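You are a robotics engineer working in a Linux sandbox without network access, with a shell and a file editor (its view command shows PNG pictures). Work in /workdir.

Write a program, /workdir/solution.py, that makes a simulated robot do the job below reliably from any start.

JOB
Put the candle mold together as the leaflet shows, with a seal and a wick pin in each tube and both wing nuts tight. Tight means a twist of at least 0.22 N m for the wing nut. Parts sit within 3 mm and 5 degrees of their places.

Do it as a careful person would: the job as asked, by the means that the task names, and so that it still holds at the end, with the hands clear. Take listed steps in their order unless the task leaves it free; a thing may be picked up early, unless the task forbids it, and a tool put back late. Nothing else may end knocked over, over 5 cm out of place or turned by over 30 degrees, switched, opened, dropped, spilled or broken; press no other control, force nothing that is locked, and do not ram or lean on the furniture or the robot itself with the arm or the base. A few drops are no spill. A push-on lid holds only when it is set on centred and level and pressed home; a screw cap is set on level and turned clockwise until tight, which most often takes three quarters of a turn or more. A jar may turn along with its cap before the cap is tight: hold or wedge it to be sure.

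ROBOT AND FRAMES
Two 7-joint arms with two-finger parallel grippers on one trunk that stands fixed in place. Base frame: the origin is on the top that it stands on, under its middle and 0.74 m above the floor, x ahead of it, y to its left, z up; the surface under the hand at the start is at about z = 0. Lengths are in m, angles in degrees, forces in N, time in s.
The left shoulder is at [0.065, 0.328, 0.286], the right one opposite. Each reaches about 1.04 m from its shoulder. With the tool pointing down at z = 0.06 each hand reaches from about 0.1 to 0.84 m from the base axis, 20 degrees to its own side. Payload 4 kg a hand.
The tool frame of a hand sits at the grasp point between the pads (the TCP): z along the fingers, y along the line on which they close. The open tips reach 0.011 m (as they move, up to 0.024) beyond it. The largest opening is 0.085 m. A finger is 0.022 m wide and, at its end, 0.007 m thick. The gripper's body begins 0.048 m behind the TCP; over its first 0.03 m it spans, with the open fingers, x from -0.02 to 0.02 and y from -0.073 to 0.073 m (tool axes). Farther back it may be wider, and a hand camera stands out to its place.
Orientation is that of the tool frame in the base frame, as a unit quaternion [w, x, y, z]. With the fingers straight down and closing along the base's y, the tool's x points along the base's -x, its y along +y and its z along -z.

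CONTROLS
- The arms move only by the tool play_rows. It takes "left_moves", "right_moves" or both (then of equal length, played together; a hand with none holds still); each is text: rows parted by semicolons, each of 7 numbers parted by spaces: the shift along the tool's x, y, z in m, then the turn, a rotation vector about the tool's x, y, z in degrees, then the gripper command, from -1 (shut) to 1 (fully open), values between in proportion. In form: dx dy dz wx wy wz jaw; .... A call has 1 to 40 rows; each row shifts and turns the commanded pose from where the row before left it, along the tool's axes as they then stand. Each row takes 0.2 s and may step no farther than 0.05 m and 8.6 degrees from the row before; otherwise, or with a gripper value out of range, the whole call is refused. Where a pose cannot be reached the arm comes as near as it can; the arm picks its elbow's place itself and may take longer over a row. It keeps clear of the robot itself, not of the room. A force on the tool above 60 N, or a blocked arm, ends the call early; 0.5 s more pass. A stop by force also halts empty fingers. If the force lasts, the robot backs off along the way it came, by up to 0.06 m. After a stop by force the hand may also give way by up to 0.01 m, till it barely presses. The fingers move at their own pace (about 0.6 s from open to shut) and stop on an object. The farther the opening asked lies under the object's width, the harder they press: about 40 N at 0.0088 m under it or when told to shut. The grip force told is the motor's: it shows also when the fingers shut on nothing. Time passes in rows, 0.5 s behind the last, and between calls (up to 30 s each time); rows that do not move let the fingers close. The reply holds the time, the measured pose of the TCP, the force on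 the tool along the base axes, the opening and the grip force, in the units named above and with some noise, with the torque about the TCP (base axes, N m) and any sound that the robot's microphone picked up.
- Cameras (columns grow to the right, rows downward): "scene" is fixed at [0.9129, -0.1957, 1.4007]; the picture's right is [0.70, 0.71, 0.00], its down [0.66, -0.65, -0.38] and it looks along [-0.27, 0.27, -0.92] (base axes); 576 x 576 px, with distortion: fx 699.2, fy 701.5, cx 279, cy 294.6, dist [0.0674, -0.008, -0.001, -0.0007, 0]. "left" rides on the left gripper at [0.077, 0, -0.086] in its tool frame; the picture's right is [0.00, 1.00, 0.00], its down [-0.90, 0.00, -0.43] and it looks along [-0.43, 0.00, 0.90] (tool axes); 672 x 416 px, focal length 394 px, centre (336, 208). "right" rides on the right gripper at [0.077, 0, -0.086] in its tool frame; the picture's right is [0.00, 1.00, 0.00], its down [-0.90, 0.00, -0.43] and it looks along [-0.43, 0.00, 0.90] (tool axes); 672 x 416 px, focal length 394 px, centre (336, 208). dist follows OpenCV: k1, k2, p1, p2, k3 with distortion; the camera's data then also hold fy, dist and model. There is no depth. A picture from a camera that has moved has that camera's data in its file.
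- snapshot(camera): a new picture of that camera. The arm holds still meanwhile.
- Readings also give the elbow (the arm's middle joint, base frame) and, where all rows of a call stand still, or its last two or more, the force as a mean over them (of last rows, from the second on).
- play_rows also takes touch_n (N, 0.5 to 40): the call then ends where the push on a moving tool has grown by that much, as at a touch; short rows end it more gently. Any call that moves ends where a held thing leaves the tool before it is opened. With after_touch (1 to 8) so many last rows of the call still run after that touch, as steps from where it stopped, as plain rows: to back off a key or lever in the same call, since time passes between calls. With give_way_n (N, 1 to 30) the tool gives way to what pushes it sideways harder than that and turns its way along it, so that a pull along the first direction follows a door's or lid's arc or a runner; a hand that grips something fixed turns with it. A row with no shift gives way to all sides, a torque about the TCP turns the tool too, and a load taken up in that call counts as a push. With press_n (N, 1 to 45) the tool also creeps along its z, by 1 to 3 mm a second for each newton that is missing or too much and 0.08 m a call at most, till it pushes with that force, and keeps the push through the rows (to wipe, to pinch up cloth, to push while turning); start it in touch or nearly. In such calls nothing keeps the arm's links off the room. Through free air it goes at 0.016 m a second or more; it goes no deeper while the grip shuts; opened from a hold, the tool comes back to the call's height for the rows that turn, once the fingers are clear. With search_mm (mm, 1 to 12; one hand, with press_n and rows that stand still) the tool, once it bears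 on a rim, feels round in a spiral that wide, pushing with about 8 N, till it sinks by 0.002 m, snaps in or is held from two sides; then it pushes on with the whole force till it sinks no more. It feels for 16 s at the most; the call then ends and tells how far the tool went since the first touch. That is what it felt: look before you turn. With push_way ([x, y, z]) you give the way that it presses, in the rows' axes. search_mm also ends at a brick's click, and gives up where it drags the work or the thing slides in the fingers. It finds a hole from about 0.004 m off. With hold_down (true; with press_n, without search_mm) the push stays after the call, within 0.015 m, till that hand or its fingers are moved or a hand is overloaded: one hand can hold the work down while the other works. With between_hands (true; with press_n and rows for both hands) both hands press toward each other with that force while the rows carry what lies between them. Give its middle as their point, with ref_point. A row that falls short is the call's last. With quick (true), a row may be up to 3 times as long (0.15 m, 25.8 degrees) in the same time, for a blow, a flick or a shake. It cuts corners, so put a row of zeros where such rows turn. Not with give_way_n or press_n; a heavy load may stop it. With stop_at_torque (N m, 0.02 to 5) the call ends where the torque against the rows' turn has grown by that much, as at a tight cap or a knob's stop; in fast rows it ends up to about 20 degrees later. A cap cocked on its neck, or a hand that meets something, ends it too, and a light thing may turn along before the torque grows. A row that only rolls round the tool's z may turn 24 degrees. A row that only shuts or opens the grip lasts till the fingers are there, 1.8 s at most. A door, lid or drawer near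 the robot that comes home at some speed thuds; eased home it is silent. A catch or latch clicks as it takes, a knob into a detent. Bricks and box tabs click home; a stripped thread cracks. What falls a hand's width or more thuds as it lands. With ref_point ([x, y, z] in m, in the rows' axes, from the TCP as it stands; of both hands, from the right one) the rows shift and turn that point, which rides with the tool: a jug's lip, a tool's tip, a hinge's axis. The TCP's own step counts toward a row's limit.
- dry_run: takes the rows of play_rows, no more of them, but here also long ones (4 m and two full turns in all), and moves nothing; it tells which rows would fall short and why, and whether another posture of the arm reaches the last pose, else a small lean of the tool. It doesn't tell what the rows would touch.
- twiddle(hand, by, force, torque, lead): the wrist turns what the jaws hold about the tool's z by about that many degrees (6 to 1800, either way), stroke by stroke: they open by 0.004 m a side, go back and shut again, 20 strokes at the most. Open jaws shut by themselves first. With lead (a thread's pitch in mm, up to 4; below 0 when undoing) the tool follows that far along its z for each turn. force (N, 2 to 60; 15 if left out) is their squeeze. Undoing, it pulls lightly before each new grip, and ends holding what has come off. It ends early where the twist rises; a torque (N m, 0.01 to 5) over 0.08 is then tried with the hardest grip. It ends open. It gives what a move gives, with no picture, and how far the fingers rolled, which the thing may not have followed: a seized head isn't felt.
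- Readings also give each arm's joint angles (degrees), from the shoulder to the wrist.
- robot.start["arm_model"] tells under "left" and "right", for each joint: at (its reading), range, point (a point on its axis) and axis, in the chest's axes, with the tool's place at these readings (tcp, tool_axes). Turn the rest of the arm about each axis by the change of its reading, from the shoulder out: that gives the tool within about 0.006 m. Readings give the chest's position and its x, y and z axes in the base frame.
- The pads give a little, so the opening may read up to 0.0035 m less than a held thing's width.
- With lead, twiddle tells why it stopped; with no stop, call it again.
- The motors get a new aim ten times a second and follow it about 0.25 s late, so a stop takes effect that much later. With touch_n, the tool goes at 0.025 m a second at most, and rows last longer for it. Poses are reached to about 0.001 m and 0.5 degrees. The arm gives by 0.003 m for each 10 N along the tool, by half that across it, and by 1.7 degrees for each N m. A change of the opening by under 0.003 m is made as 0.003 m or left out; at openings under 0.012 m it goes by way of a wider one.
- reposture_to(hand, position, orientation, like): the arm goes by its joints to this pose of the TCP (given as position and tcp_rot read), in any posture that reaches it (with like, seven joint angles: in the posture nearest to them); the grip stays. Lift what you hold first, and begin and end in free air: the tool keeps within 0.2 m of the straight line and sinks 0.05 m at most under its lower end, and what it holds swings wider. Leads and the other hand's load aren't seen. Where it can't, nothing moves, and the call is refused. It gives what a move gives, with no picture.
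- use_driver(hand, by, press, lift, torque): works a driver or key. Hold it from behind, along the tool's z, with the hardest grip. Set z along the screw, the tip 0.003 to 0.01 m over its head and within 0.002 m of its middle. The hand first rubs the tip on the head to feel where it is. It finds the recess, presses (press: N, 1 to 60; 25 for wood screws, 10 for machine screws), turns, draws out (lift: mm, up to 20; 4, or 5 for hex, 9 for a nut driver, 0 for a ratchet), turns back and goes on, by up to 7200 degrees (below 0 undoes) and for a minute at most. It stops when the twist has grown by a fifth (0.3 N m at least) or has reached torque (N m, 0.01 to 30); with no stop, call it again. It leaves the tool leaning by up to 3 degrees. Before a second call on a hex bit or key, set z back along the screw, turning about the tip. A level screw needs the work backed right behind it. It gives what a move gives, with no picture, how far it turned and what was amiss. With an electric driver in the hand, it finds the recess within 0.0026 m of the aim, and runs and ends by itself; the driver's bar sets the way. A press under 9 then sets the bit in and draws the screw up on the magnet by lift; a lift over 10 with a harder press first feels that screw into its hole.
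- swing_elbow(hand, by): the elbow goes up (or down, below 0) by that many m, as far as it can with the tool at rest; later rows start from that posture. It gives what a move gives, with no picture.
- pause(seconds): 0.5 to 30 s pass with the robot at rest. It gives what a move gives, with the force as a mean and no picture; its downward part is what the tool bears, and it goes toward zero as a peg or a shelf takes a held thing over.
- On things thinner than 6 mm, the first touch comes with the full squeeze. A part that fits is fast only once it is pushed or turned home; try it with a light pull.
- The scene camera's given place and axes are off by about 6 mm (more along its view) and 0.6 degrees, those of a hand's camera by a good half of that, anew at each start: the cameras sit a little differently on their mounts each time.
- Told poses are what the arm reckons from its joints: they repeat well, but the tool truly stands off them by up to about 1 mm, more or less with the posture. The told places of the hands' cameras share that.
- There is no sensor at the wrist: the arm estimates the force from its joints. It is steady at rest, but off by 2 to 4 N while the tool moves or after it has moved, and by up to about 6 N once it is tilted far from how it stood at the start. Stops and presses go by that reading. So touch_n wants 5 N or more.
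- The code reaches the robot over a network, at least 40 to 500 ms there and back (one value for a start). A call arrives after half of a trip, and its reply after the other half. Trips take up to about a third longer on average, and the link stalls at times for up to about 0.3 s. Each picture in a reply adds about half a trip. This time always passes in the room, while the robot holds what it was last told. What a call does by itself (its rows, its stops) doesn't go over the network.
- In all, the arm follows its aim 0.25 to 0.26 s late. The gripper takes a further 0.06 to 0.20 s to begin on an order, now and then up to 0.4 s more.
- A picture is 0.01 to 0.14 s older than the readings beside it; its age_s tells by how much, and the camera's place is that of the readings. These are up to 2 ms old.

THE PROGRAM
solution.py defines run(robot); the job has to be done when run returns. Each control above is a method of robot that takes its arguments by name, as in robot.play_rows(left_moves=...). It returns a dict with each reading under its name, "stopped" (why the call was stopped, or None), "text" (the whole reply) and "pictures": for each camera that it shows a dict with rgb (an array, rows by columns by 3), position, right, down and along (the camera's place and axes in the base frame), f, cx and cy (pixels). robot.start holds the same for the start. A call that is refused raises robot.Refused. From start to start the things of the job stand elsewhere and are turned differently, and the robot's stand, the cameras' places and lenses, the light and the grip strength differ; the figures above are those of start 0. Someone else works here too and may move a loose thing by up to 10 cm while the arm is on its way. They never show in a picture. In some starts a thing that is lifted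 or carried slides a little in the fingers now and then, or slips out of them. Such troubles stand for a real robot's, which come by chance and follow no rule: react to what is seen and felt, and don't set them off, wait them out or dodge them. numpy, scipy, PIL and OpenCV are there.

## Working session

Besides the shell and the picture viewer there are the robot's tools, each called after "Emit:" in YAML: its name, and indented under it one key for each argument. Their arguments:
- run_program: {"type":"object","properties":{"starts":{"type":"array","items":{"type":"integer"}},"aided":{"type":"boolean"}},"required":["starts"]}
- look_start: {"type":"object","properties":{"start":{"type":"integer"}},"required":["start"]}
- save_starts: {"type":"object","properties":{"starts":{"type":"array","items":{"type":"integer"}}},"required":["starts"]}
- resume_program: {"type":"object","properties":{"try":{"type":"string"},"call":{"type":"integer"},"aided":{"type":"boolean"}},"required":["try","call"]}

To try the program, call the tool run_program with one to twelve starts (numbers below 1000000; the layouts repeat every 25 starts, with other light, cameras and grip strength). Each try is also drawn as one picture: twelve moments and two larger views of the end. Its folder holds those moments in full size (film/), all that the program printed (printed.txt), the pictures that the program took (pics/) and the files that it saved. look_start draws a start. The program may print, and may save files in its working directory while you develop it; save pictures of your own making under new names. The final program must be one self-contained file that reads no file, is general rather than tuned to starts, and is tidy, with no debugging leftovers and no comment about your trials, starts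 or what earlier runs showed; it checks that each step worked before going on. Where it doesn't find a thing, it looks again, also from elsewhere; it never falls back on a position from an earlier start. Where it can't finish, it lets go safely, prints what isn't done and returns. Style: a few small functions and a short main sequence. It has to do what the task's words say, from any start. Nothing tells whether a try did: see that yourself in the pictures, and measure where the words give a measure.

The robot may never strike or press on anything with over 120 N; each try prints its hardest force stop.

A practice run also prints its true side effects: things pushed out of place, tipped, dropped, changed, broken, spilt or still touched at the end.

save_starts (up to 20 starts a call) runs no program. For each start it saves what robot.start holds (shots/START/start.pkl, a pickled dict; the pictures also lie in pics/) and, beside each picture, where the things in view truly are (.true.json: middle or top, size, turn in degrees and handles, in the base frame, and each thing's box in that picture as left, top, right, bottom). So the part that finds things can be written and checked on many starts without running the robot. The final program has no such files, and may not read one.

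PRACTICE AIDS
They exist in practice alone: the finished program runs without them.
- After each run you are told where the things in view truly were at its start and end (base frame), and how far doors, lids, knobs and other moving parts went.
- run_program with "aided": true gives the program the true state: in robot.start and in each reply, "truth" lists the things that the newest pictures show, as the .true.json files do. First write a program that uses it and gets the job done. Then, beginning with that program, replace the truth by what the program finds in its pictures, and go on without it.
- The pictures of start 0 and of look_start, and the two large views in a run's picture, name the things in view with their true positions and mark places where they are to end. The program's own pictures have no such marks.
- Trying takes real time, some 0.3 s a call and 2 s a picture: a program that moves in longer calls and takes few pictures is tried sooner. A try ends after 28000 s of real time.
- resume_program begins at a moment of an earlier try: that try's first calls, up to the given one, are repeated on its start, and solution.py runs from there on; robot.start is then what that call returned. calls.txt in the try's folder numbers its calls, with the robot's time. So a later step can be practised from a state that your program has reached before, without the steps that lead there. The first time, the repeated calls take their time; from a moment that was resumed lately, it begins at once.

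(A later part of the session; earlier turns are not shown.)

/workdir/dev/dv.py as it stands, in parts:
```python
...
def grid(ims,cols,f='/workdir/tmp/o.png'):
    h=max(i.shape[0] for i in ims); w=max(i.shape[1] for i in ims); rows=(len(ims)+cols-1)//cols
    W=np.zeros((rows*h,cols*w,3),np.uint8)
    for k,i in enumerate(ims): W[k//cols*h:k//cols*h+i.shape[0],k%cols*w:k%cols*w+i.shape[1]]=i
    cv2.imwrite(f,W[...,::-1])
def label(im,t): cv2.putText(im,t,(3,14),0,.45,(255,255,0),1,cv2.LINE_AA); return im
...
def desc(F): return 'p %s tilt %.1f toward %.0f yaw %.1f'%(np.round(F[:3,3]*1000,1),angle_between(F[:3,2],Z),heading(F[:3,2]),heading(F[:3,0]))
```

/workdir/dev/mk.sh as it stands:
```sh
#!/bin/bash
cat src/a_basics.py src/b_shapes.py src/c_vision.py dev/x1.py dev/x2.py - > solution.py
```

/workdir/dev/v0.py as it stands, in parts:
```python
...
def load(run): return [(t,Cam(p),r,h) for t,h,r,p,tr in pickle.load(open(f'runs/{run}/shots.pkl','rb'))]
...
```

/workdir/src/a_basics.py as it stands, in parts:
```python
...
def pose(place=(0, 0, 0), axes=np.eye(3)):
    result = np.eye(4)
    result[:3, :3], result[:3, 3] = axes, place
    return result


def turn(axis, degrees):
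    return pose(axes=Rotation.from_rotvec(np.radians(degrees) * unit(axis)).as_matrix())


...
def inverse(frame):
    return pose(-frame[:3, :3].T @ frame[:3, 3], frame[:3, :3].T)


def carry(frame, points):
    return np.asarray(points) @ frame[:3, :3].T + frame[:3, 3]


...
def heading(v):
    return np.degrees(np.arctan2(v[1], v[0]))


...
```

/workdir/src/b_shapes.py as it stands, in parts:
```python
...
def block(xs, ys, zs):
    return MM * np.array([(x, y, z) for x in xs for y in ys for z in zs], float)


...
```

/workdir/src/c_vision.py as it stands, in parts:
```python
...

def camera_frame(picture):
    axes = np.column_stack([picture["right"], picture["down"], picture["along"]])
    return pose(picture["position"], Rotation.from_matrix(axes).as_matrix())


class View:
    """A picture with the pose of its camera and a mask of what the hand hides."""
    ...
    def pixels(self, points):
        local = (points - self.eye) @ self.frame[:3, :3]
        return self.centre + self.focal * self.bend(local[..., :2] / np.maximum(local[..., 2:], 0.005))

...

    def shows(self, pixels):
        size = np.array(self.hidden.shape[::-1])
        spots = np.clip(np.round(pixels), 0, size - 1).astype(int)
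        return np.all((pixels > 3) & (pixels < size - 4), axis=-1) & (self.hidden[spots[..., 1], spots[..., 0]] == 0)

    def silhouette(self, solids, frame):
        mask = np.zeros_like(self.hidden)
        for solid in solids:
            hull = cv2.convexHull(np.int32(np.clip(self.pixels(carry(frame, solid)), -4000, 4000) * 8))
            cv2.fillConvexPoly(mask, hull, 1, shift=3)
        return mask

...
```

View /workdir/tmp/o.png

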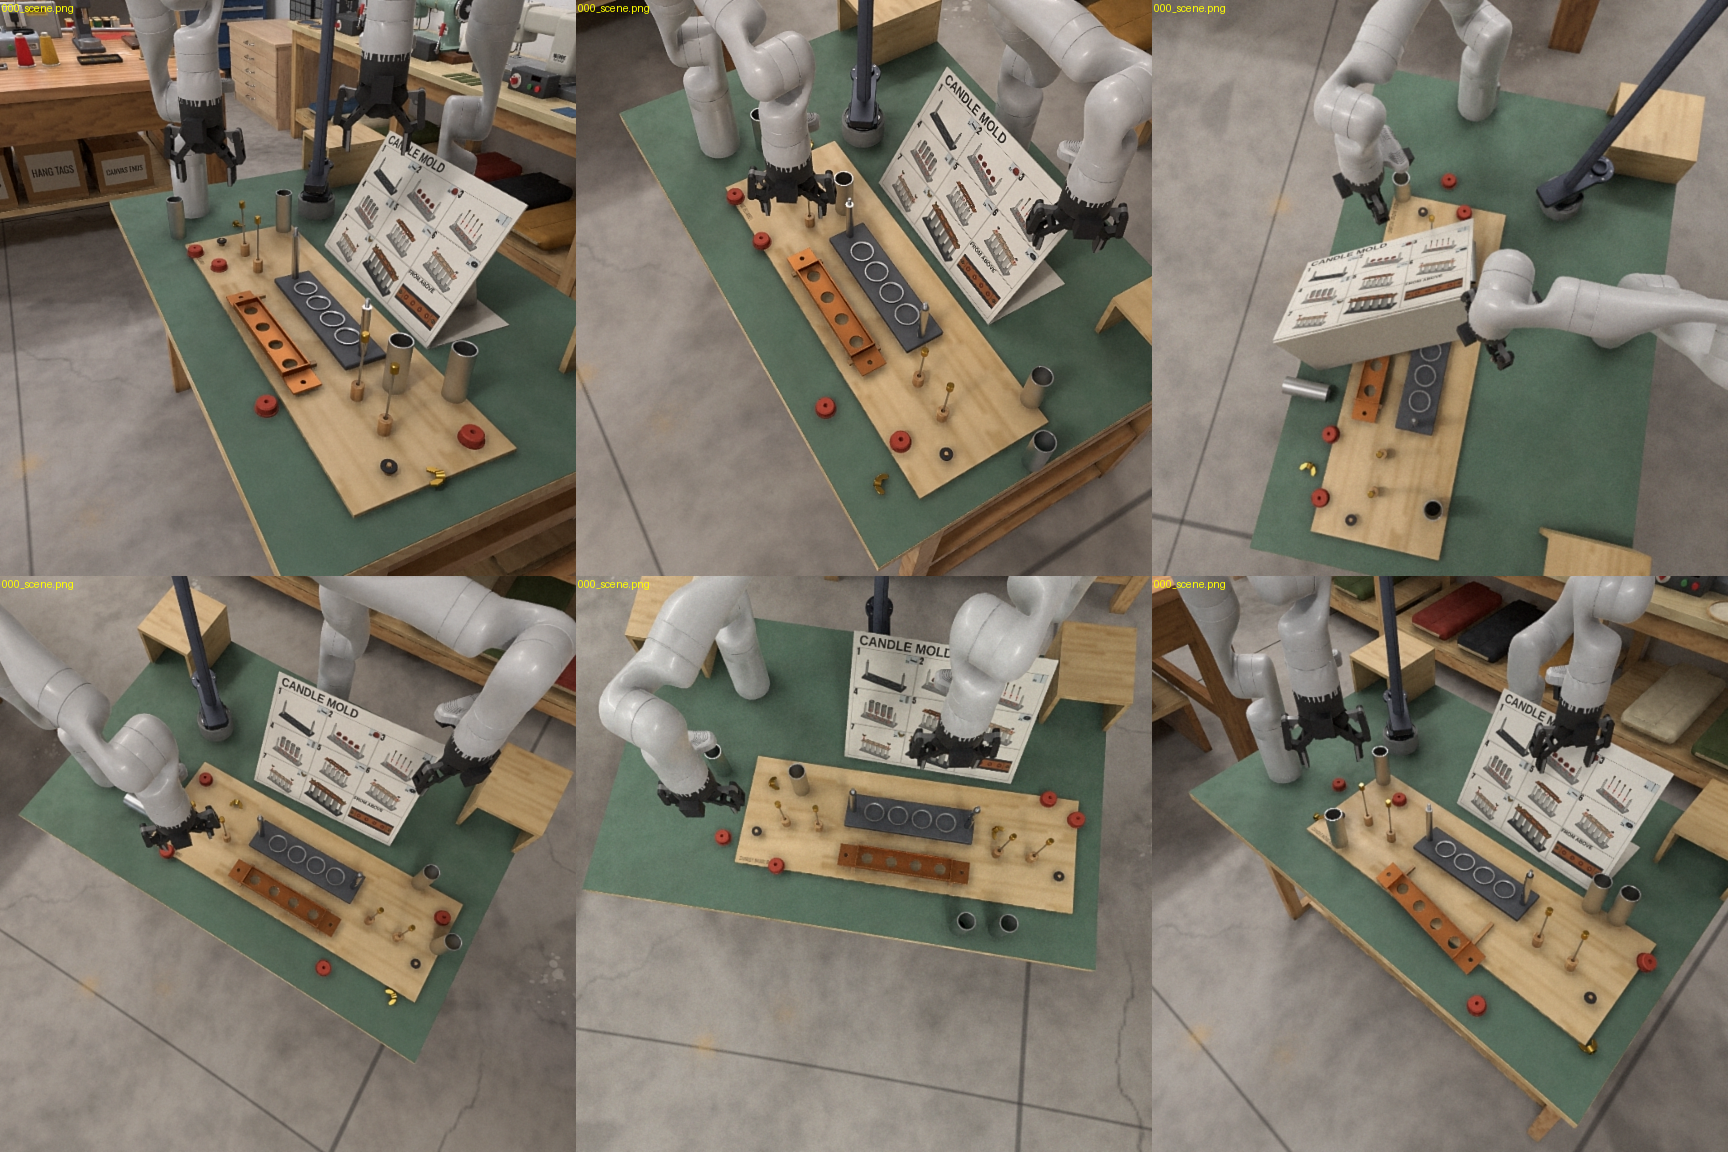

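```bash
cd /workdir; cat > dev/truthB.py <<'E'
import json,numpy as np
def things(s):
    T={}
    for c in ('scene','left','right'):
        for t in json.load(open(f'/workdir/shots/{s%25}/pics/000_{c}.true.json'))['things']:
            T[(t['name'],tuple(np.round(t['centre'],2)))]=t
    return list(T.values())
LAY=[s for s in range(25) if s not in (12,20)]
def trueB(s):
    from dv import pose,turn,Z,heading
    P=np.array([t['centre'][:2] for t in things(s) if t['name']=='wick pin'])
    d=np.linalg.svd(P-P.mean(0))[2][0]; d*=np.sign(d[1]); u=P@d; P=P[np.argsort(u)]; u=np.sort(u)
    X=np.array([-.295,-.215,.215,.295])
    if len(P)==3: X=X[[0,1,2]] if u[1]-u[0]<0.1 and u[2]-u[1]<.47 else X[[0,1,3]] if u[1]-u[0]<0.1 else X[[1,2,3]] if u[1]-u[0]<.47 else X[[0,2,3]]
    n=np.array([-d[1],d[0]]); c=(P-X[:,None]*d).mean(0)+0.055*n
    return pose([*c,0.009])@turn(Z,heading(d))
E
cat > tmp/a.py <<'E'
import sys,time; sys.path.insert(0,'dev')
from dv import *
from truthB import *
for s in LAY:
    st=pickle.load(open(f'shots/{s}/start.pkl','rb')); B=trueB(s)
    out=[]
    for c in ('scene','left','right'):
        v=View(st['pictures'][c])
        g=v.rgb[v.masks['green']]; w=v.rgb[(v.silhouette([block((-400,400),(-170,110),(0,))],B)>0)&v.masks['wood']]
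        for p in (g,w):
            if len(p)<500: out.append(' '*21); continue
            m=np.median(p,0)+4; out.append('%5.2f %5.2f %4.0f %4d'%(np.log(m[0]/m[1]),np.log(m[1]/m[2]),m.mean(),len(p)//100))
    print('%2d'%s,np.round(B[:2,3],3),'%.1f'%heading(B[:3,0]),' | '.join(out))
E
python3 tmp/a.py
```

```text
 0 [0.511 0.192] 52.5 -0.20  0.18   95  689 |  0.16  0.36  147  348 | -0.17  0.21   86  514 |  0.18  0.34  156  670 | -0.16  0.20  110  708 |  0.19  0.36  158  994
 1 [0.448 0.134] 54.5 -0.17  0.19   99  508 |  0.19  0.35  159  242 | -0.17  0.21   84  526 |  0.18  0.35  149  757 | -0.15  0.21   93  593 |  0.21  0.37  152  130
 2 [0.488 0.079] 34.6 -0.17  0.14   88  594 |  0.18  0.28  144  314 | -0.18  0.17   86  551 |  0.17  0.32  149  679 | -0.22  0.13  101  592 |  0.14  0.31  143  583
 3 [0.472 0.16 ] 46.9 -0.21  0.14   97  968 |  0.15  0.31  151  484 | -0.20  0.17   82  528 |  0.15  0.32  146  743 | -0.25  0.16  111  467 |  0.13  0.33  165   85
 4 [0.486 0.081] 36.2 -0.21  0.16  100  477 |  0.15  0.34  158  237 | -0.19  0.18   83  492 |  0.16  0.32  160  635 | -0.19  0.16  100  511 |  0.17  0.34  147  695
 5 [0.472 0.123] 46.2 -0.20  0.17  102  673 |  0.17  0.34  152  258 | -0.23  0.13   82  504 |  0.13  0.27  155  703 | -0.23  0.16  109  598 |  0.13  0.33  154  636
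 6 [0.466 0.115] 39.0 -0.20  0.14   88  934 |  0.16  0.32  138  415 | -0.18  0.16   86  395 |  0.16  0.33  153  707 | -0.18  0.18  100  510 |  0.23  0.42  136   63
 7 [0.432 0.07 ] 34.1 -0.15  0.16   89  677 |  0.19  0.32  150  343 | -0.14  0.21   76  739 |  0.20  0.31  158  538 | -0.20  0.16   95  565 |  0.16  0.35  135  601
 8 [0.415 0.065] 38.4 -0.23  0.17   92  572 |  0.15  0.34  145  330 | -0.16  0.18   80  430 |  0.15  0.25  168  125 | -0.15  0.21   98  428 |  0.23  0.40  133  279
 9 [0.438 0.075] 81.5 -0.20  0.17   93  618 |  0.16  0.34  147  283 | -0.20  0.15   98  439 |  0.15  0.31  153 1086 | -0.19  0.17  110 1182 |  0.17  0.34  164  612
10 [0.448 0.09 ] 53.2 -0.18  0.19   81  643 |  0.17  0.36  127  296 | -0.19  0.19   76  712 |  0.16  0.33  140  705 | -0.16  0.18  112  535 |  0.18  0.34  177  811
11 [0.514 0.19 ] 49.0 -0.18  0.17   86  584 |  0.17  0.34  139  253 | -0.14  0.18   87  474 |  0.19  0.32  158  665 | -0.21  0.18   98  550 |  0.17  0.34  158   80
13 [0.471 0.164] 52.3 -0.17  0.20   82  727 |  0.19  0.37  132  335 | -0.18  0.18   84  447 |  0.16  0.34  154  668 | -0.22  0.18  102  564 |  0.15  0.35  163  103
14 [0.471 0.141] 48.2 -0.22  0.16   95  694 |  0.15  0.32  150  319 | -0.24  0.15   87  664 |  0.13  0.31  143  655 | -0.20  0.16   94  536 |  0.17  0.33  131  539
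15 [0.406 0.098] 43.9 -0.19  0.17   93  823 |  0.16  0.32  150  407 | -0.20  0.17   98  773 |  0.15  0.31  180  740 | -0.23  0.16   89  466 |                      
16 [0.447 0.069] 76.2 -0.16  0.19  102  649 |  0.20  0.36  158  292 | -0.13  0.20   89  481 |  0.22  0.35  151 1133 | -0.20  0.16  109  953 |  0.16  0.33  145  617
17 [0.465 0.128] 43.4 -0.18  0.15   88  600 |  0.18  0.33  136  250 | -0.15  0.18   94  797 |  0.18  0.31  182  629 | -0.21  0.16   91  534 |  0.19  0.37  133   64
18 [0.475 0.211] 50.9 -0.18  0.16   90  861 |  0.17  0.31  147  226 | -0.23  0.15  104  878 |  0.14  0.30  162  553 | -0.20  0.15  105  310 |  0.16  0.28  147  124
19 [0.44  0.121] 54.6 -0.10  0.20   97  632 |  0.26  0.37  146  343 | -0.25  0.15   80  738 |  0.11  0.28  151  680 | -0.15  0.14  114  599 |  0.21  0.32  157  617
21 [0.479 0.122] 41.8 -0.17  0.17   90  481 |  0.18  0.34  139  222 | -0.15  0.23   91  740 |  0.20  0.34  178  531 | -0.18  0.16  100  571 |  0.19  0.35  137  587
22 [0.46  0.117] 48.2 -0.21  0.14   95  700 |  0.15  0.30  151  337 | -0.23  0.10  100  530 |  0.12  0.26  170  651 | -0.24  0.12  101  491 |  0.12  0.30  138  563
23 [0.495 0.104] 38.6 -0.19  0.15   95  551 |  0.16  0.30  152  279 | -0.16  0.16   92  289 |  0.18  0.30  168  684 | -0.20  0.14   99  451 |  0.16  0.32  143  627
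24 [0.402 0.084] 41.3 -0.17  0.16   90  591 |  0.18  0.34  147  310 | -0.16  0.18   90  601 |  0.19  0.36  146  635 | -0.20  0.16   97  490 |  0.20  0.39  127   36
```

```bash
cd /workdir; python3 - <<'E'
import re
s=open('src/c_vision.py').read()
s=s.replace('''def camera_frame(picture):''','''def white_balance(picture):
    """Gains for the three channels that give the mat its usual green."""
    smooth = cv2.GaussianBlur(picture["rgb"].astype(np.float32), (0, 0), 1.5) + 4
    rg, gb = np.log(smooth[..., 0] / smooth[..., 1]), np.log(smooth[..., 1] / smooth[..., 2])
    mat = (gb - rg > 0.24) & (rg < -0.03)
    return np.exp([-0.19 - np.median(rg[mat]), 0, np.median(gb[mat]) - 0.165]) if mat.mean() > 0.01 else np.ones(3)


def camera_frame(picture):''')
open('src/c_vision.py','w').write(s)
E
cat > src/d_find.py <<'E'


# ---------------------------------------------------------------- finding things

def patch(xs, ys, z, columns, rows):
    """A level grid of points; the bounds are in mm."""
    return block(np.linspace(*xs, columns), np.linspace(*ys, rows), (z,))


def evidence(views, colour, points):
    """For each point, the share of the pictures showing it in which it has this colour."""
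    votes, counts = np.zeros(points.shape[:-1]), np.zeros(points.shape[:-1])
    for view in views:
        columns, rows, shown = view.cells(view.pixels(points))
        votes += view.masks[colour][rows, columns] & shown
        counts += shown
    return votes / (counts + 0.1)


def sweep(views, marks, guess, reach, swing, steps):
    """Slides and turns a pattern of (colour, weight, points) to where it agrees best with the pictures."""
    def scores(trials):
        cos, sin = np.cos(np.radians(trials[:, 2:])), np.sin(np.radians(trials[:, 2:]))
        total = 0
        for colour, weight, points in marks:
            x, y, z = points.T
            moved = np.stack(np.broadcast_arrays(trials[:, :1] + cos * x - sin * y, trials[:, 1:2] + sin * x + cos * y, z), axis=-1)
            total = total + weight * evidence(views, colour, carry(guess, moved)).mean(axis=1)
        return total

    def lattice(*axes):
        return np.stack(np.meshgrid(*axes), axis=-1).reshape(-1, 3)

    spans = np.array([reach, reach, swing])
    trials = lattice(*[np.linspace(-1, 1, count) for count in steps]) * spans
    step = 2 * spans / (np.array(steps) - 1)
    for _ in range(6):
        step = step * 0.6
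        best = trials[np.argsort(-scores(trials))[:8]]
        trials = (best[:, None] + lattice(*[(-1, 0, 1)] * 3) * step).reshape(-1, 3)
    x, y, degrees = trials[scores(trials).argmax()]
    return guess @ pose([x, y, 0]) @ turn(Z, degrees), scores(trials).max()


BOARD_MARKS = [("wood", 1, patch((-385, 385), (-155, 95), 0, 8, 4)),
               ("green", 1, np.vstack([patch((-390, 390), (-185, 125), -9, 8, 2), patch((-415, 415), (-150, 90), -9, 2, 4)])),
               ("grey", 1, patch((-145, 145), (-34, 34), 12, 7, 2)),
               ("wood", 0.5, np.vstack([patch((-145, 145), (-54, 54), 0, 5, 2), patch((-166, 166), (-30, 30), 0, 2, 2)]))]
E
python3 - <<'E'
s=open('/workdir/src/c_vision.py').read()
old=s[s.index('    def shows(self, pixels):'):s.index('    def silhouette(')]
s=s.replace(old,'''    def cells(self, pixels):
        """The nearest columns and rows, and whether they show the room."""
        height, width = self.hidden.shape
        columns, rows = (np.clip(pixels[..., k] + 0.5, 0, size - 1).astype(int) for k, size in enumerate((width, height)))
        inside = (columns > 3) & (columns < width - 4) & (rows > 3) & (rows < height - 4)
        return columns, rows, inside & (self.hidden[rows, columns] == 0)

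    def shows(self, pixels):
        return self.cells(pixels)[2]

''')
open('/workdir/src/c_vision.py','w').write(s)
E
cat > tmp/a.py <<'E'
import sys,time; sys.path.insert(0,'dev')
from dv import *
from truthB import *
for s in LAY:
    st=pickle.load(open(f'shots/{s}/start.pkl','rb')); B=trueB(s)
    p=st['pictures']['scene']; v=View(p,white_balance(p)); t=time.time()
    F,sc=sweep([v],BOARD_MARKS,pose([.5,.0,.009]),0.4,180,(25,25,37))
    print(s,desc(inverse(B)@F),'%.2f'%sc,'%.1fs'%(time.time()-t))
E
python3 tmp/a.py
```

```text
0 p [5.6 2.5 0. ] tilt 0.0 toward 0 yaw -1.1 2.96 0.3s
1 p [-12.2   0.5   0. ] tilt 0.0 toward 0 yaw 0.3 3.12 0.2s
2 p [-6.   0.7  0. ] tilt 0.0 toward 0 yaw -0.6 2.76 0.2s
3 p [-4.2 -2.8  0. ] tilt 0.0 toward 0 yaw -1.5 3.12 0.2s
4 p [0.2 8.1 0. ] tilt 0.0 toward 0 yaw -0.2 3.02 0.2s
5 p [ 6.9 26.2  0. ] tilt 0.0 toward 0 yaw 0.5 2.76 0.2s
6 p [  2.2 -10.5   0. ] tilt 0.0 toward 0 yaw 1.0 3.06 0.2s
7 p [-7.5  1.5  0. ] tilt 0.0 toward 0 yaw -1.7 2.99 0.2s
8 p [ 5.9 -3.   0. ] tilt 0.0 toward 0 yaw 1.6 2.85 0.2s
9 p [12.2  2.3  0. ] tilt 0.0 toward 0 yaw -0.4 3.12 0.2s
10 p [-0.8 -2.9  0. ] tilt 0.0 toward 0 yaw 0.3 2.66 0.2s
11 p [-16.6   6.2   0. ] tilt 0.0 toward 0 yaw -0.3 3.09 0.2s
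13 p [-13.4  -0.7   0. ] tilt 0.0 toward 0 yaw -1.8 2.99 0.2s
14 p [-1.9 -8.   0. ] tilt 0.0 toward 0 yaw -1.0 2.98 0.2s
15 p [-0.5  3.4  0. ] tilt 0.0 toward 0 yaw -0.3 3.06 0.2s
16 p [14.3 -2.7  0. ] tilt 0.0 toward 0 yaw -0.8 3.06 0.2s
17 p [-28.   -7.9   0. ] tilt 0.0 toward 0 yaw -0.8 3.12 0.2s
18 p [-6.2 -6.2  0. ] tilt 0.0 toward 0 yaw -0.4 2.49 0.2s
19 p [17.8  1.   0. ] tilt 0.0 toward 0 yaw -0.6 2.89 0.2s
21 p [-2.8 -5.2  0. ] tilt 0.0 toward 0 yaw -0.5 2.88 0.2s
22 p [-11.   -9.9   0. ] tilt 0.0 toward 0 yaw 1.2 3.06 0.2s
23 p [-20.2  17.4   0. ] tilt 0.0 toward 0 yaw 1.0 2.97 0.2s
24 p [-11.2   9.2   0. ] tilt 0.0 toward 0 yaw -0.0 3.10 0.2s
```

```bash
cd /workdir; cat > tmp/a.py <<'E'
import sys,time; sys.path.insert(0,'dev')
from dv import *
from truthB import *
print([t for t in things(21) if 'leaflet' in t['name']])
def face(xs,ts,c,r): 
    p=patch(xs,ts,0,c,r); return carry(pose([0,-.0965,0])@turn(X,63),p)
MARKS=[("white",1,face((-200,200),(8,289),9,7)),("white",1,np.vstack([face((-204,204),(6,291),9,2),face((-204,204),(6,291),2,7)])),
       ("white",-1,np.vstack([face((-204,204),(-8,305),9,2),face((-218,218),(6,291),2,7)]))]
ims=[]
for s in LAY:
    st=pickle.load(open(f'shots/{s}/start.pkl','rb')); B=trueB(s)
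    p=st['pictures']['scene']; v=View(p,white_balance(p)); t=time.time()
    F,sc=sweep([v],BOARD_MARKS,pose([.5,.0,.009]),0.4,180,(25,25,37))
    L,sc=sweep([v],MARKS,F@pose([0,0,-.009]),0.5,180,(29,29,37))
    print(s,desc(inverse(F)@L),'%.2f'%sc,'%.1fs'%(time.time()-t))
    im=v.rgb.clip(0,255).astype(np.uint8); im[v.masks['white'],2]=255
    cv2.polylines(im,[np.int32(v.pixels(carry(L,face((-210,210),(0,297),2,2)[[0,1,3,2]])))],True,(255,0,0),1)
    ims.append(label(cv2.resize(im,(384,384),interpolation=cv2.INTER_AREA),str(s)))
grid(ims[:12],4)
E
python3 tmp/a.py
```

```text
[{'name': 'candle mold leaflet', 'centre': [0.284, 0.272, 0.133], 'size': [0.42, 0.193, 0.265], 'yaw': 44.0, 'tilt': 0, 'foot_top_z': [0.0, 0.265]}]
0 p [-33.9 214.   -9. ] tilt 0.0 toward 0 yaw 158.5 1.24 0.9s
1 p [ -5.7 248.1  -9. ] tilt 0.0 toward 0 yaw -0.9 1.50 0.7s
2 p [-66.3 235.3  -9. ] tilt 0.0 toward 0 yaw -0.5 1.57 0.6s
3 p [-142.9 -402.8   -9. ] tilt 0.0 toward 0 yaw 178.1 1.24 0.7s
4 p [  30.6 -500.    -9. ] tilt 0.0 toward 0 yaw 95.2 1.36 0.6s
5 p [-231.9 -394.5   -9. ] tilt 0.0 toward 0 yaw 0.0 1.25 0.6s
6 p [ 38.5 245.2  -9. ] tilt 0.0 toward 0 yaw 0.5 1.49 0.8s
7 p [ 173.4 -511.2   -9. ] tilt 0.0 toward 0 yaw -179.2 1.26 0.6s
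8 p [  2.8 244.9  -9. ] tilt 0.0 toward 0 yaw -2.2 1.62 0.6s
9 p [-122.5 -505.1   -9. ] tilt 0.0 toward 0 yaw -49.1 1.29 0.7s
10 p [ -3.1 308.2  -9. ] tilt 0.0 toward 0 yaw -179.9 1.25 0.6s
11 p [-189.9 -414.    -9. ] tilt 0.0 toward 0 yaw -12.2 1.14 0.6s
13 p [-246.5 -503.1   -9. ] tilt 0.0 toward 0 yaw -29.0 1.16 0.8s
14 p [-246.9 -464.3   -9. ] tilt 0.0 toward 0 yaw 140.0 1.24 0.7s
15 p [-31.1 248.6  -9. ] tilt 0.0 toward 0 yaw -0.1 1.46 0.7s
16 p [-460.8 -529.3   -9. ] tilt 0.0 toward 0 yaw 109.7 1.28 0.8s
17 p [-347.2 -496.9   -9. ] tilt 0.0 toward 0 yaw -50.1 1.24 0.7s
18 p [   9.6 -428.6   -9. ] tilt 0.0 toward 0 yaw 58.6 1.32 0.6s
19 p [ 63.5 381.   -9. ] tilt 0.0 toward 0 yaw 119.8 1.13 0.7s
21 p [  13.5 -482.1   -9. ] tilt 0.0 toward 0 yaw -29.0 1.24 0.7s
22 p [  0. 232.  -9.] tilt 0.0 toward 0 yaw 1.8 1.46 0.7s
23 p [ 39.9 242.3  -9. ] tilt 0.0 toward 0 yaw -3.1 1.42 0.6s
24 p [   1.1 -504.6   -9. ] tilt 0.0 toward 0 yaw -127.9 1.18 0.6s
```

View /workdir/tmp/o.png

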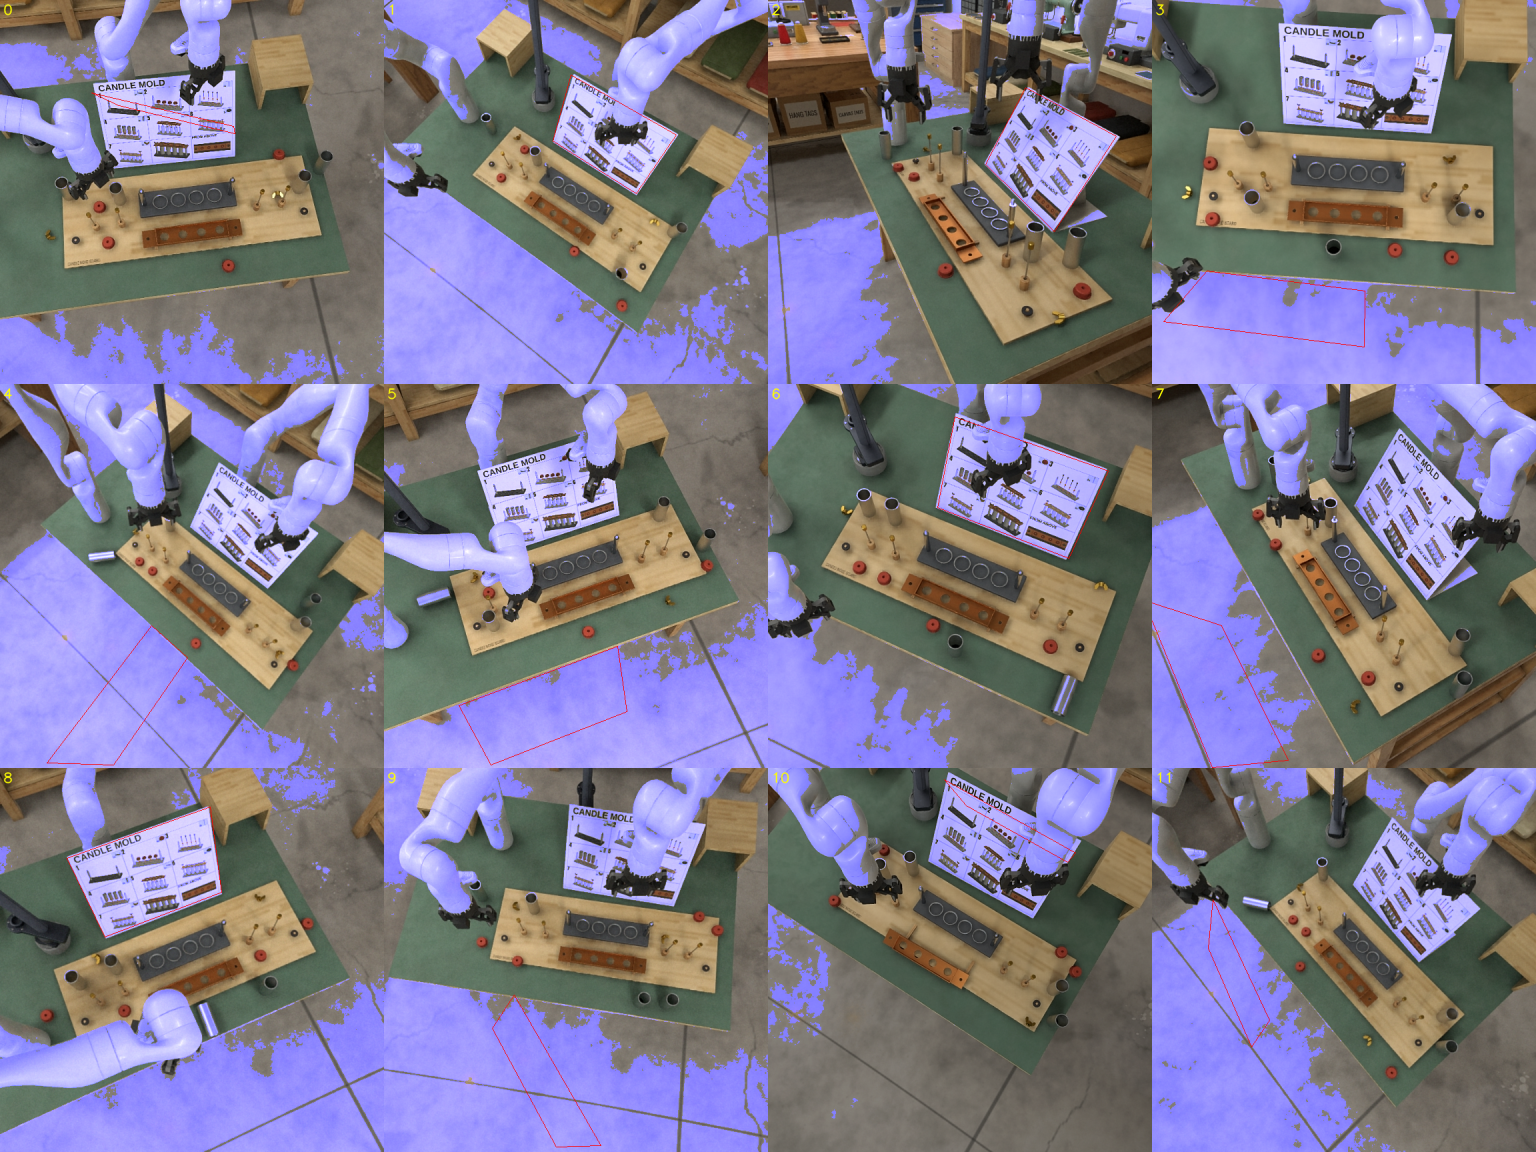

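```bash
cd /workdir; cat > tmp/a.py <<'E'
import sys,time; sys.path.insert(0,'dev')
from dv import *
from truthB import *
def face(xs,ts,c,r): 
    p=patch(xs,ts,0,c,r); return carry(pose([0,-.0965,0])@turn(X,63),p)
MARKS=[("print",2,face((-180,180),(25,275),8,6)),("white",1,np.vstack([face((-204,204),(6,291),9,2),face((-204,204),(6,291),2,7)])),
       ("white",-1,np.vstack([face((-204,204),(-8,305),9,2),face((-218,218),(6,291),2,7)]))]
ims=[]
for s in LAY:
    st=pickle.load(open(f'shots/{s}/start.pkl','rb')); B=trueB(s)
    p=st['pictures']['scene']; v=View(p,white_balance(p)); t=time.time()
    light=v.rgb.mean(2); 
    rough=cv2.blur(abs(light-cv2.blur(light,(5,5))),(15,15))
    v.masks['print']=(rough>7)&(cv2.blur(v.masks['white'].astype(np.float32),(15,15))>0.35)
    F,sc=sweep([v],BOARD_MARKS,pose([.5,.0,.009]),0.4,180,(25,25,37))
    L,sc=sweep([v],MARKS,F@pose([0,0,-.009]),0.45,180,(29,29,37))
    print(s,desc(inverse(F)@L),'%.2f'%sc,'%.1fs'%(time.time()-t))
    im=v.rgb.clip(0,255).astype(np.uint8); im[v.masks['print'],2]=255
    cv2.polylines(im,[np.int32(v.pixels(carry(L,face((-210,210),(0,297),2,2)[[0,1,3,2]])))],True,(255,0,0),1)
    ims.append(label(cv2.resize(im,(288,288),interpolation=cv2.INTER_AREA),str(s)))
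grid(ims,6)
E
python3 tmp/a.py
```

```text
0 p [-29.6 202.7  -9. ] tilt 0.0 toward 0 yaw 161.1 2.13 0.9s
1 p [ -6.7 246.7  -9. ] tilt 0.0 toward 0 yaw -2.3 2.31 0.7s
2 p [-60.2 228.5  -9. ] tilt 0.0 toward 0 yaw -1.5 2.11 0.8s
3 p [ 22.2 171.9  -9. ] tilt 0.0 toward 0 yaw 163.5 1.93 0.7s
4 p [-34.2 231.2  -9. ] tilt 0.0 toward 0 yaw 0.1 2.32 0.7s
5 p [ -9.4 142.7  -9. ] tilt 0.0 toward 0 yaw 172.1 2.13 0.7s
6 p [ 27.9 123.9  -9. ] tilt 0.0 toward 0 yaw 173.2 2.06 0.7s
7 p [-44.3 226.   -9. ] tilt 0.0 toward 0 yaw 173.0 1.94 0.7s
8 p [  1.7 246.2  -9. ] tilt 0.0 toward 0 yaw 145.5 2.09 0.7s
9 p [ 7.3 58.4 -9. ] tilt 0.0 toward 0 yaw 177.7 1.82 0.7s
10 p [-41.2 244.3  -9. ] tilt 0.0 toward 0 yaw 170.4 1.96 0.7s
11 p [-42.2 224.5  -9. ] tilt 0.0 toward 0 yaw 175.5 2.09 0.9s
13 p [ 29.4 139.1  -9. ] tilt 0.0 toward 0 yaw 168.4 1.89 0.7s
14 p [-18.5  61.2  -9. ] tilt 0.0 toward 0 yaw 177.0 1.95 0.7s
15 p [-24.4 206.7  -9. ] tilt 0.0 toward 0 yaw 173.1 2.01 0.8s
16 p [-28.   40.8  -9. ] tilt 0.0 toward 0 yaw 177.8 1.96 0.7s
17 p [-37.8 221.2  -9. ] tilt 0.0 toward 0 yaw 163.5 2.07 0.7s
18 p [ -57.3 -111.1   -9. ] tilt 0.0 toward 0 yaw -64.3 2.01 0.8s
19 p [-16.1 315.8  -9. ] tilt 0.0 toward 0 yaw -140.3 1.91 0.6s
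21 p [-18.5 190.1  -9. ] tilt 0.0 toward 0 yaw -140.9 2.16 0.7s
22 p [ 40.9 183.5  -9. ] tilt 0.0 toward 0 yaw -141.6 2.06 0.7s
23 p [-67.7 228.1  -9. ] tilt 0.0 toward 0 yaw 147.1 1.90 0.7s
24 p [  4.6 156.3  -9. ] tilt 0.0 toward 0 yaw 178.8 1.86 0.7s
```

View /workdir/tmp/o.png

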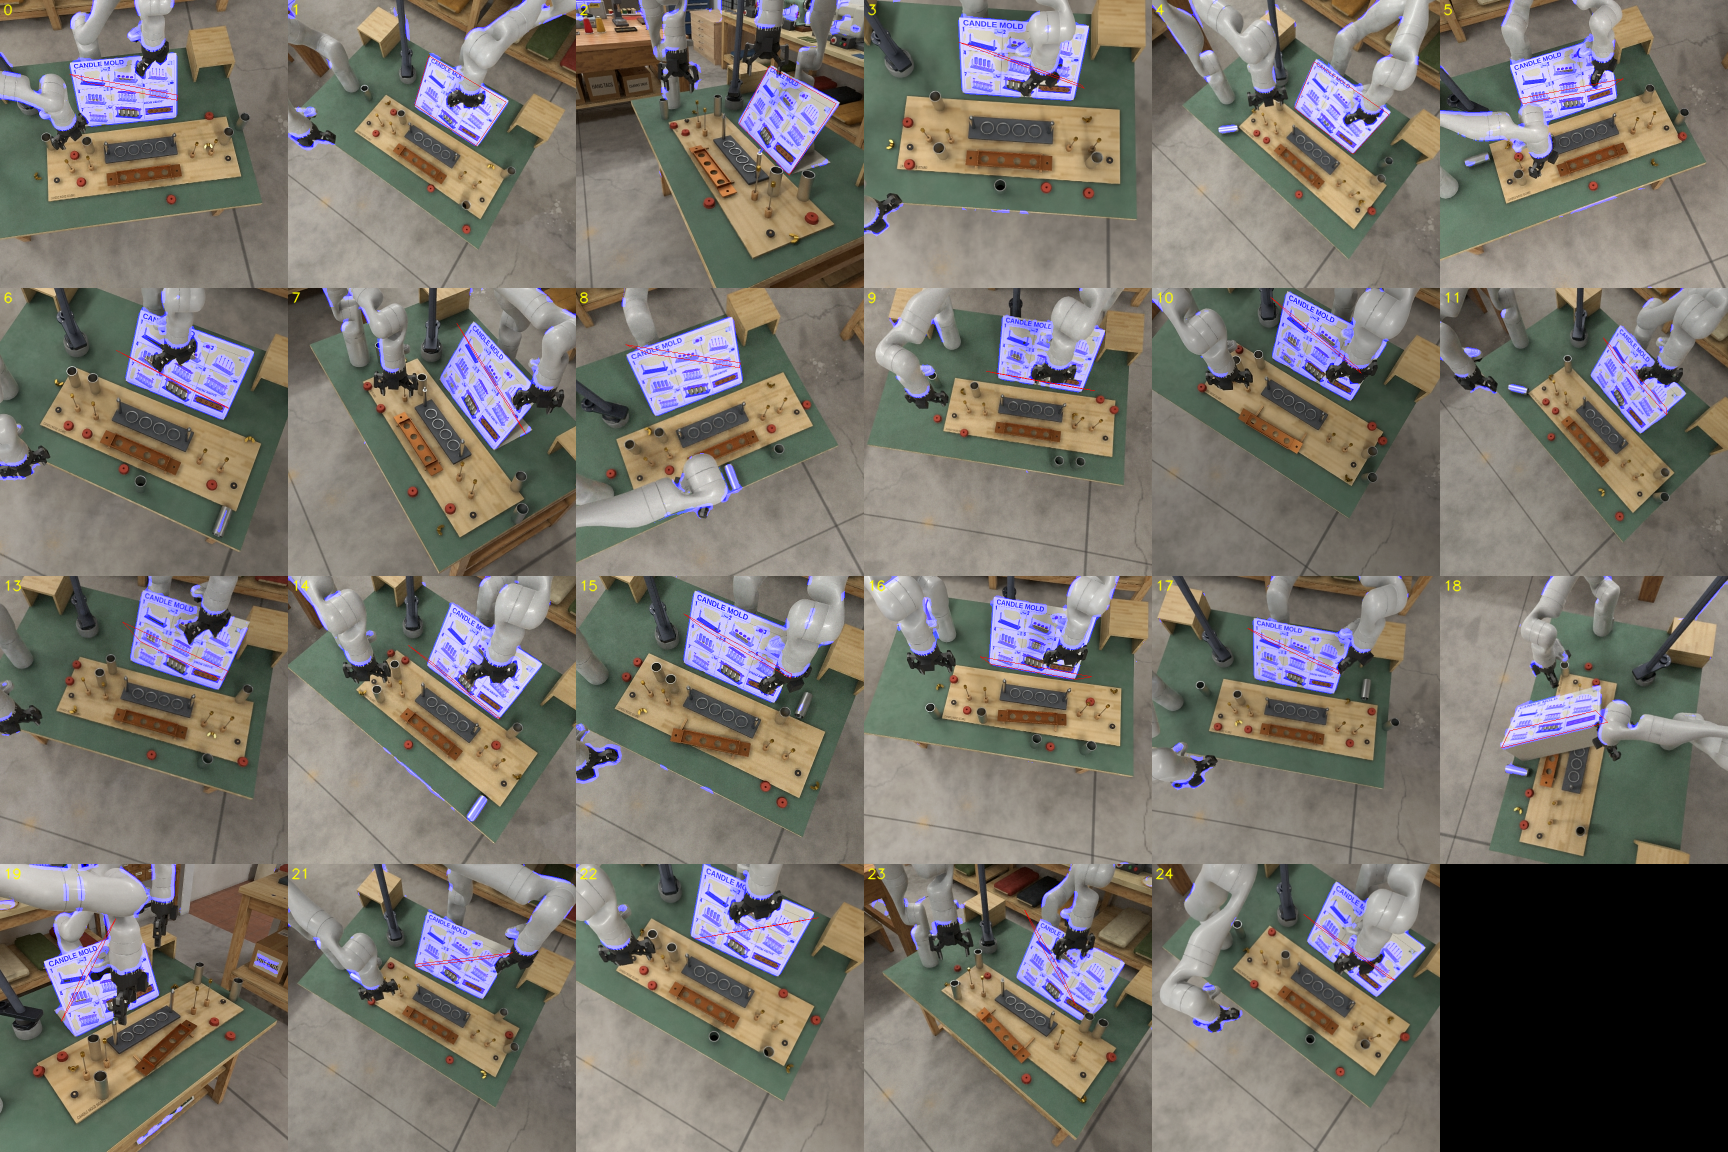

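```bash
cd /workdir; cat > tmp/a.py <<'E'
import sys,time; sys.path.insert(0,'dev')
from dv import *
from truthB import *
def face(xs,ts,c,r): 
    p=patch(xs,ts,0,c,r); return carry(pose([0,-.0965,0])@turn(X,63),p)
def ring(m): return np.vstack([face((-210-m,210+m),(-m,297+m),9,2),face((-210-m,210+m),(0,297),2,7)])
MARKS=[("print",2,face((-180,180),(25,275),8,6)),("print",-1,ring(35)),("white",1,ring(-6)),("white",-1,ring(8))]
ims=[]
for s in LAY:
    st=pickle.load(open(f'shots/{s}/start.pkl','rb')); B=trueB(s)
    p=st['pictures']['scene']; v=View(p,white_balance(p)); t=time.time()
    light=v.rgb.mean(2); 
    rough=cv2.blur(abs(light-cv2.blur(light,(5,5))),(15,15))
    v.masks['print']=(rough>7)&(cv2.blur(v.masks['white'].astype(np.float32),(15,15))>0.35)
    F,sc=sweep([v],BOARD_MARKS,pose([.5,.0,.009]),0.4,180,(25,25,37))
    L,sc=sweep([v],MARKS,F@pose([0,0,-.009]),0.45,180,(29,29,37))
    print(s,desc(inverse(F)@L),'%.2f'%sc,'%.1fs'%(time.time()-t))
E
python3 tmp/a.py
```

```text
0 p [-25.2 240.6  -9. ] tilt 0.0 toward 0 yaw 1.7 2.19 0.9s
1 p [ -6.7 247.1  -9. ] tilt 0.0 toward 0 yaw -2.0 2.37 0.8s
2 p [-60.9 232.7  -9. ] tilt 0.0 toward 0 yaw -0.1 2.15 0.7s
3 p [  7.4 233.4  -9. ] tilt 0.0 toward 0 yaw 2.2 1.87 0.8s
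4 p [-34.3 230.9  -9. ] tilt 0.0 toward 0 yaw -0.5 2.32 0.7s
5 p [  1.  238.9  -9. ] tilt 0.0 toward 0 yaw 2.7 1.88 0.8s
6 p [ 37.4 245.6  -9. ] tilt 0.0 toward 0 yaw -0.3 2.01 0.8s
7 p [-29.4 236.9  -9. ] tilt 0.0 toward 0 yaw -0.0 2.26 0.7s
8 p [  0.  244.8  -9. ] tilt 0.0 toward 0 yaw -1.8 2.29 0.7s
9 p [ 26.7 230.6  -9. ] tilt 0.0 toward 0 yaw -2.2 1.79 0.7s
10 p [ -8.4 257.1  -9. ] tilt 0.0 toward 0 yaw 2.2 2.02 0.7s
11 p [-47.7 235.1  -9. ] tilt 0.0 toward 0 yaw -4.4 2.05 0.7s
13 p [ 49.2 251.9  -9. ] tilt 0.0 toward 0 yaw -5.3 1.84 0.7s
14 p [-20.6 236.6  -9. ] tilt 0.0 toward 0 yaw -2.2 2.02 0.7s
15 p [-40.4 244.2  -9. ] tilt 0.0 toward 0 yaw -1.6 2.03 0.7s
16 p [-29.6 238.2  -9. ] tilt 0.0 toward 0 yaw -3.5 1.89 0.7s
17 p [-34.6 242.5  -9. ] tilt 0.0 toward 0 yaw 0.7 2.03 0.7s
18 p [ -57.2 -111.3   -9. ] tilt 0.0 toward 0 yaw -64.1 1.75 0.7s
19 p [-19.8 243.3  -9. ] tilt 0.0 toward 0 yaw -1.6 1.69 0.7s
21 p [-49.4 249.4  -9. ] tilt 0.0 toward 0 yaw 3.6 2.31 0.8s
22 p [  1.7 239.7  -9. ] tilt 0.0 toward 0 yaw 1.4 2.03 0.7s
23 p [ 39.7 241.1  -9. ] tilt 0.0 toward 0 yaw -3.6 1.97 0.8s
24 p [  3.2 155.5  -9. ] tilt 0.0 toward 0 yaw 178.4 1.75 0.8s
```

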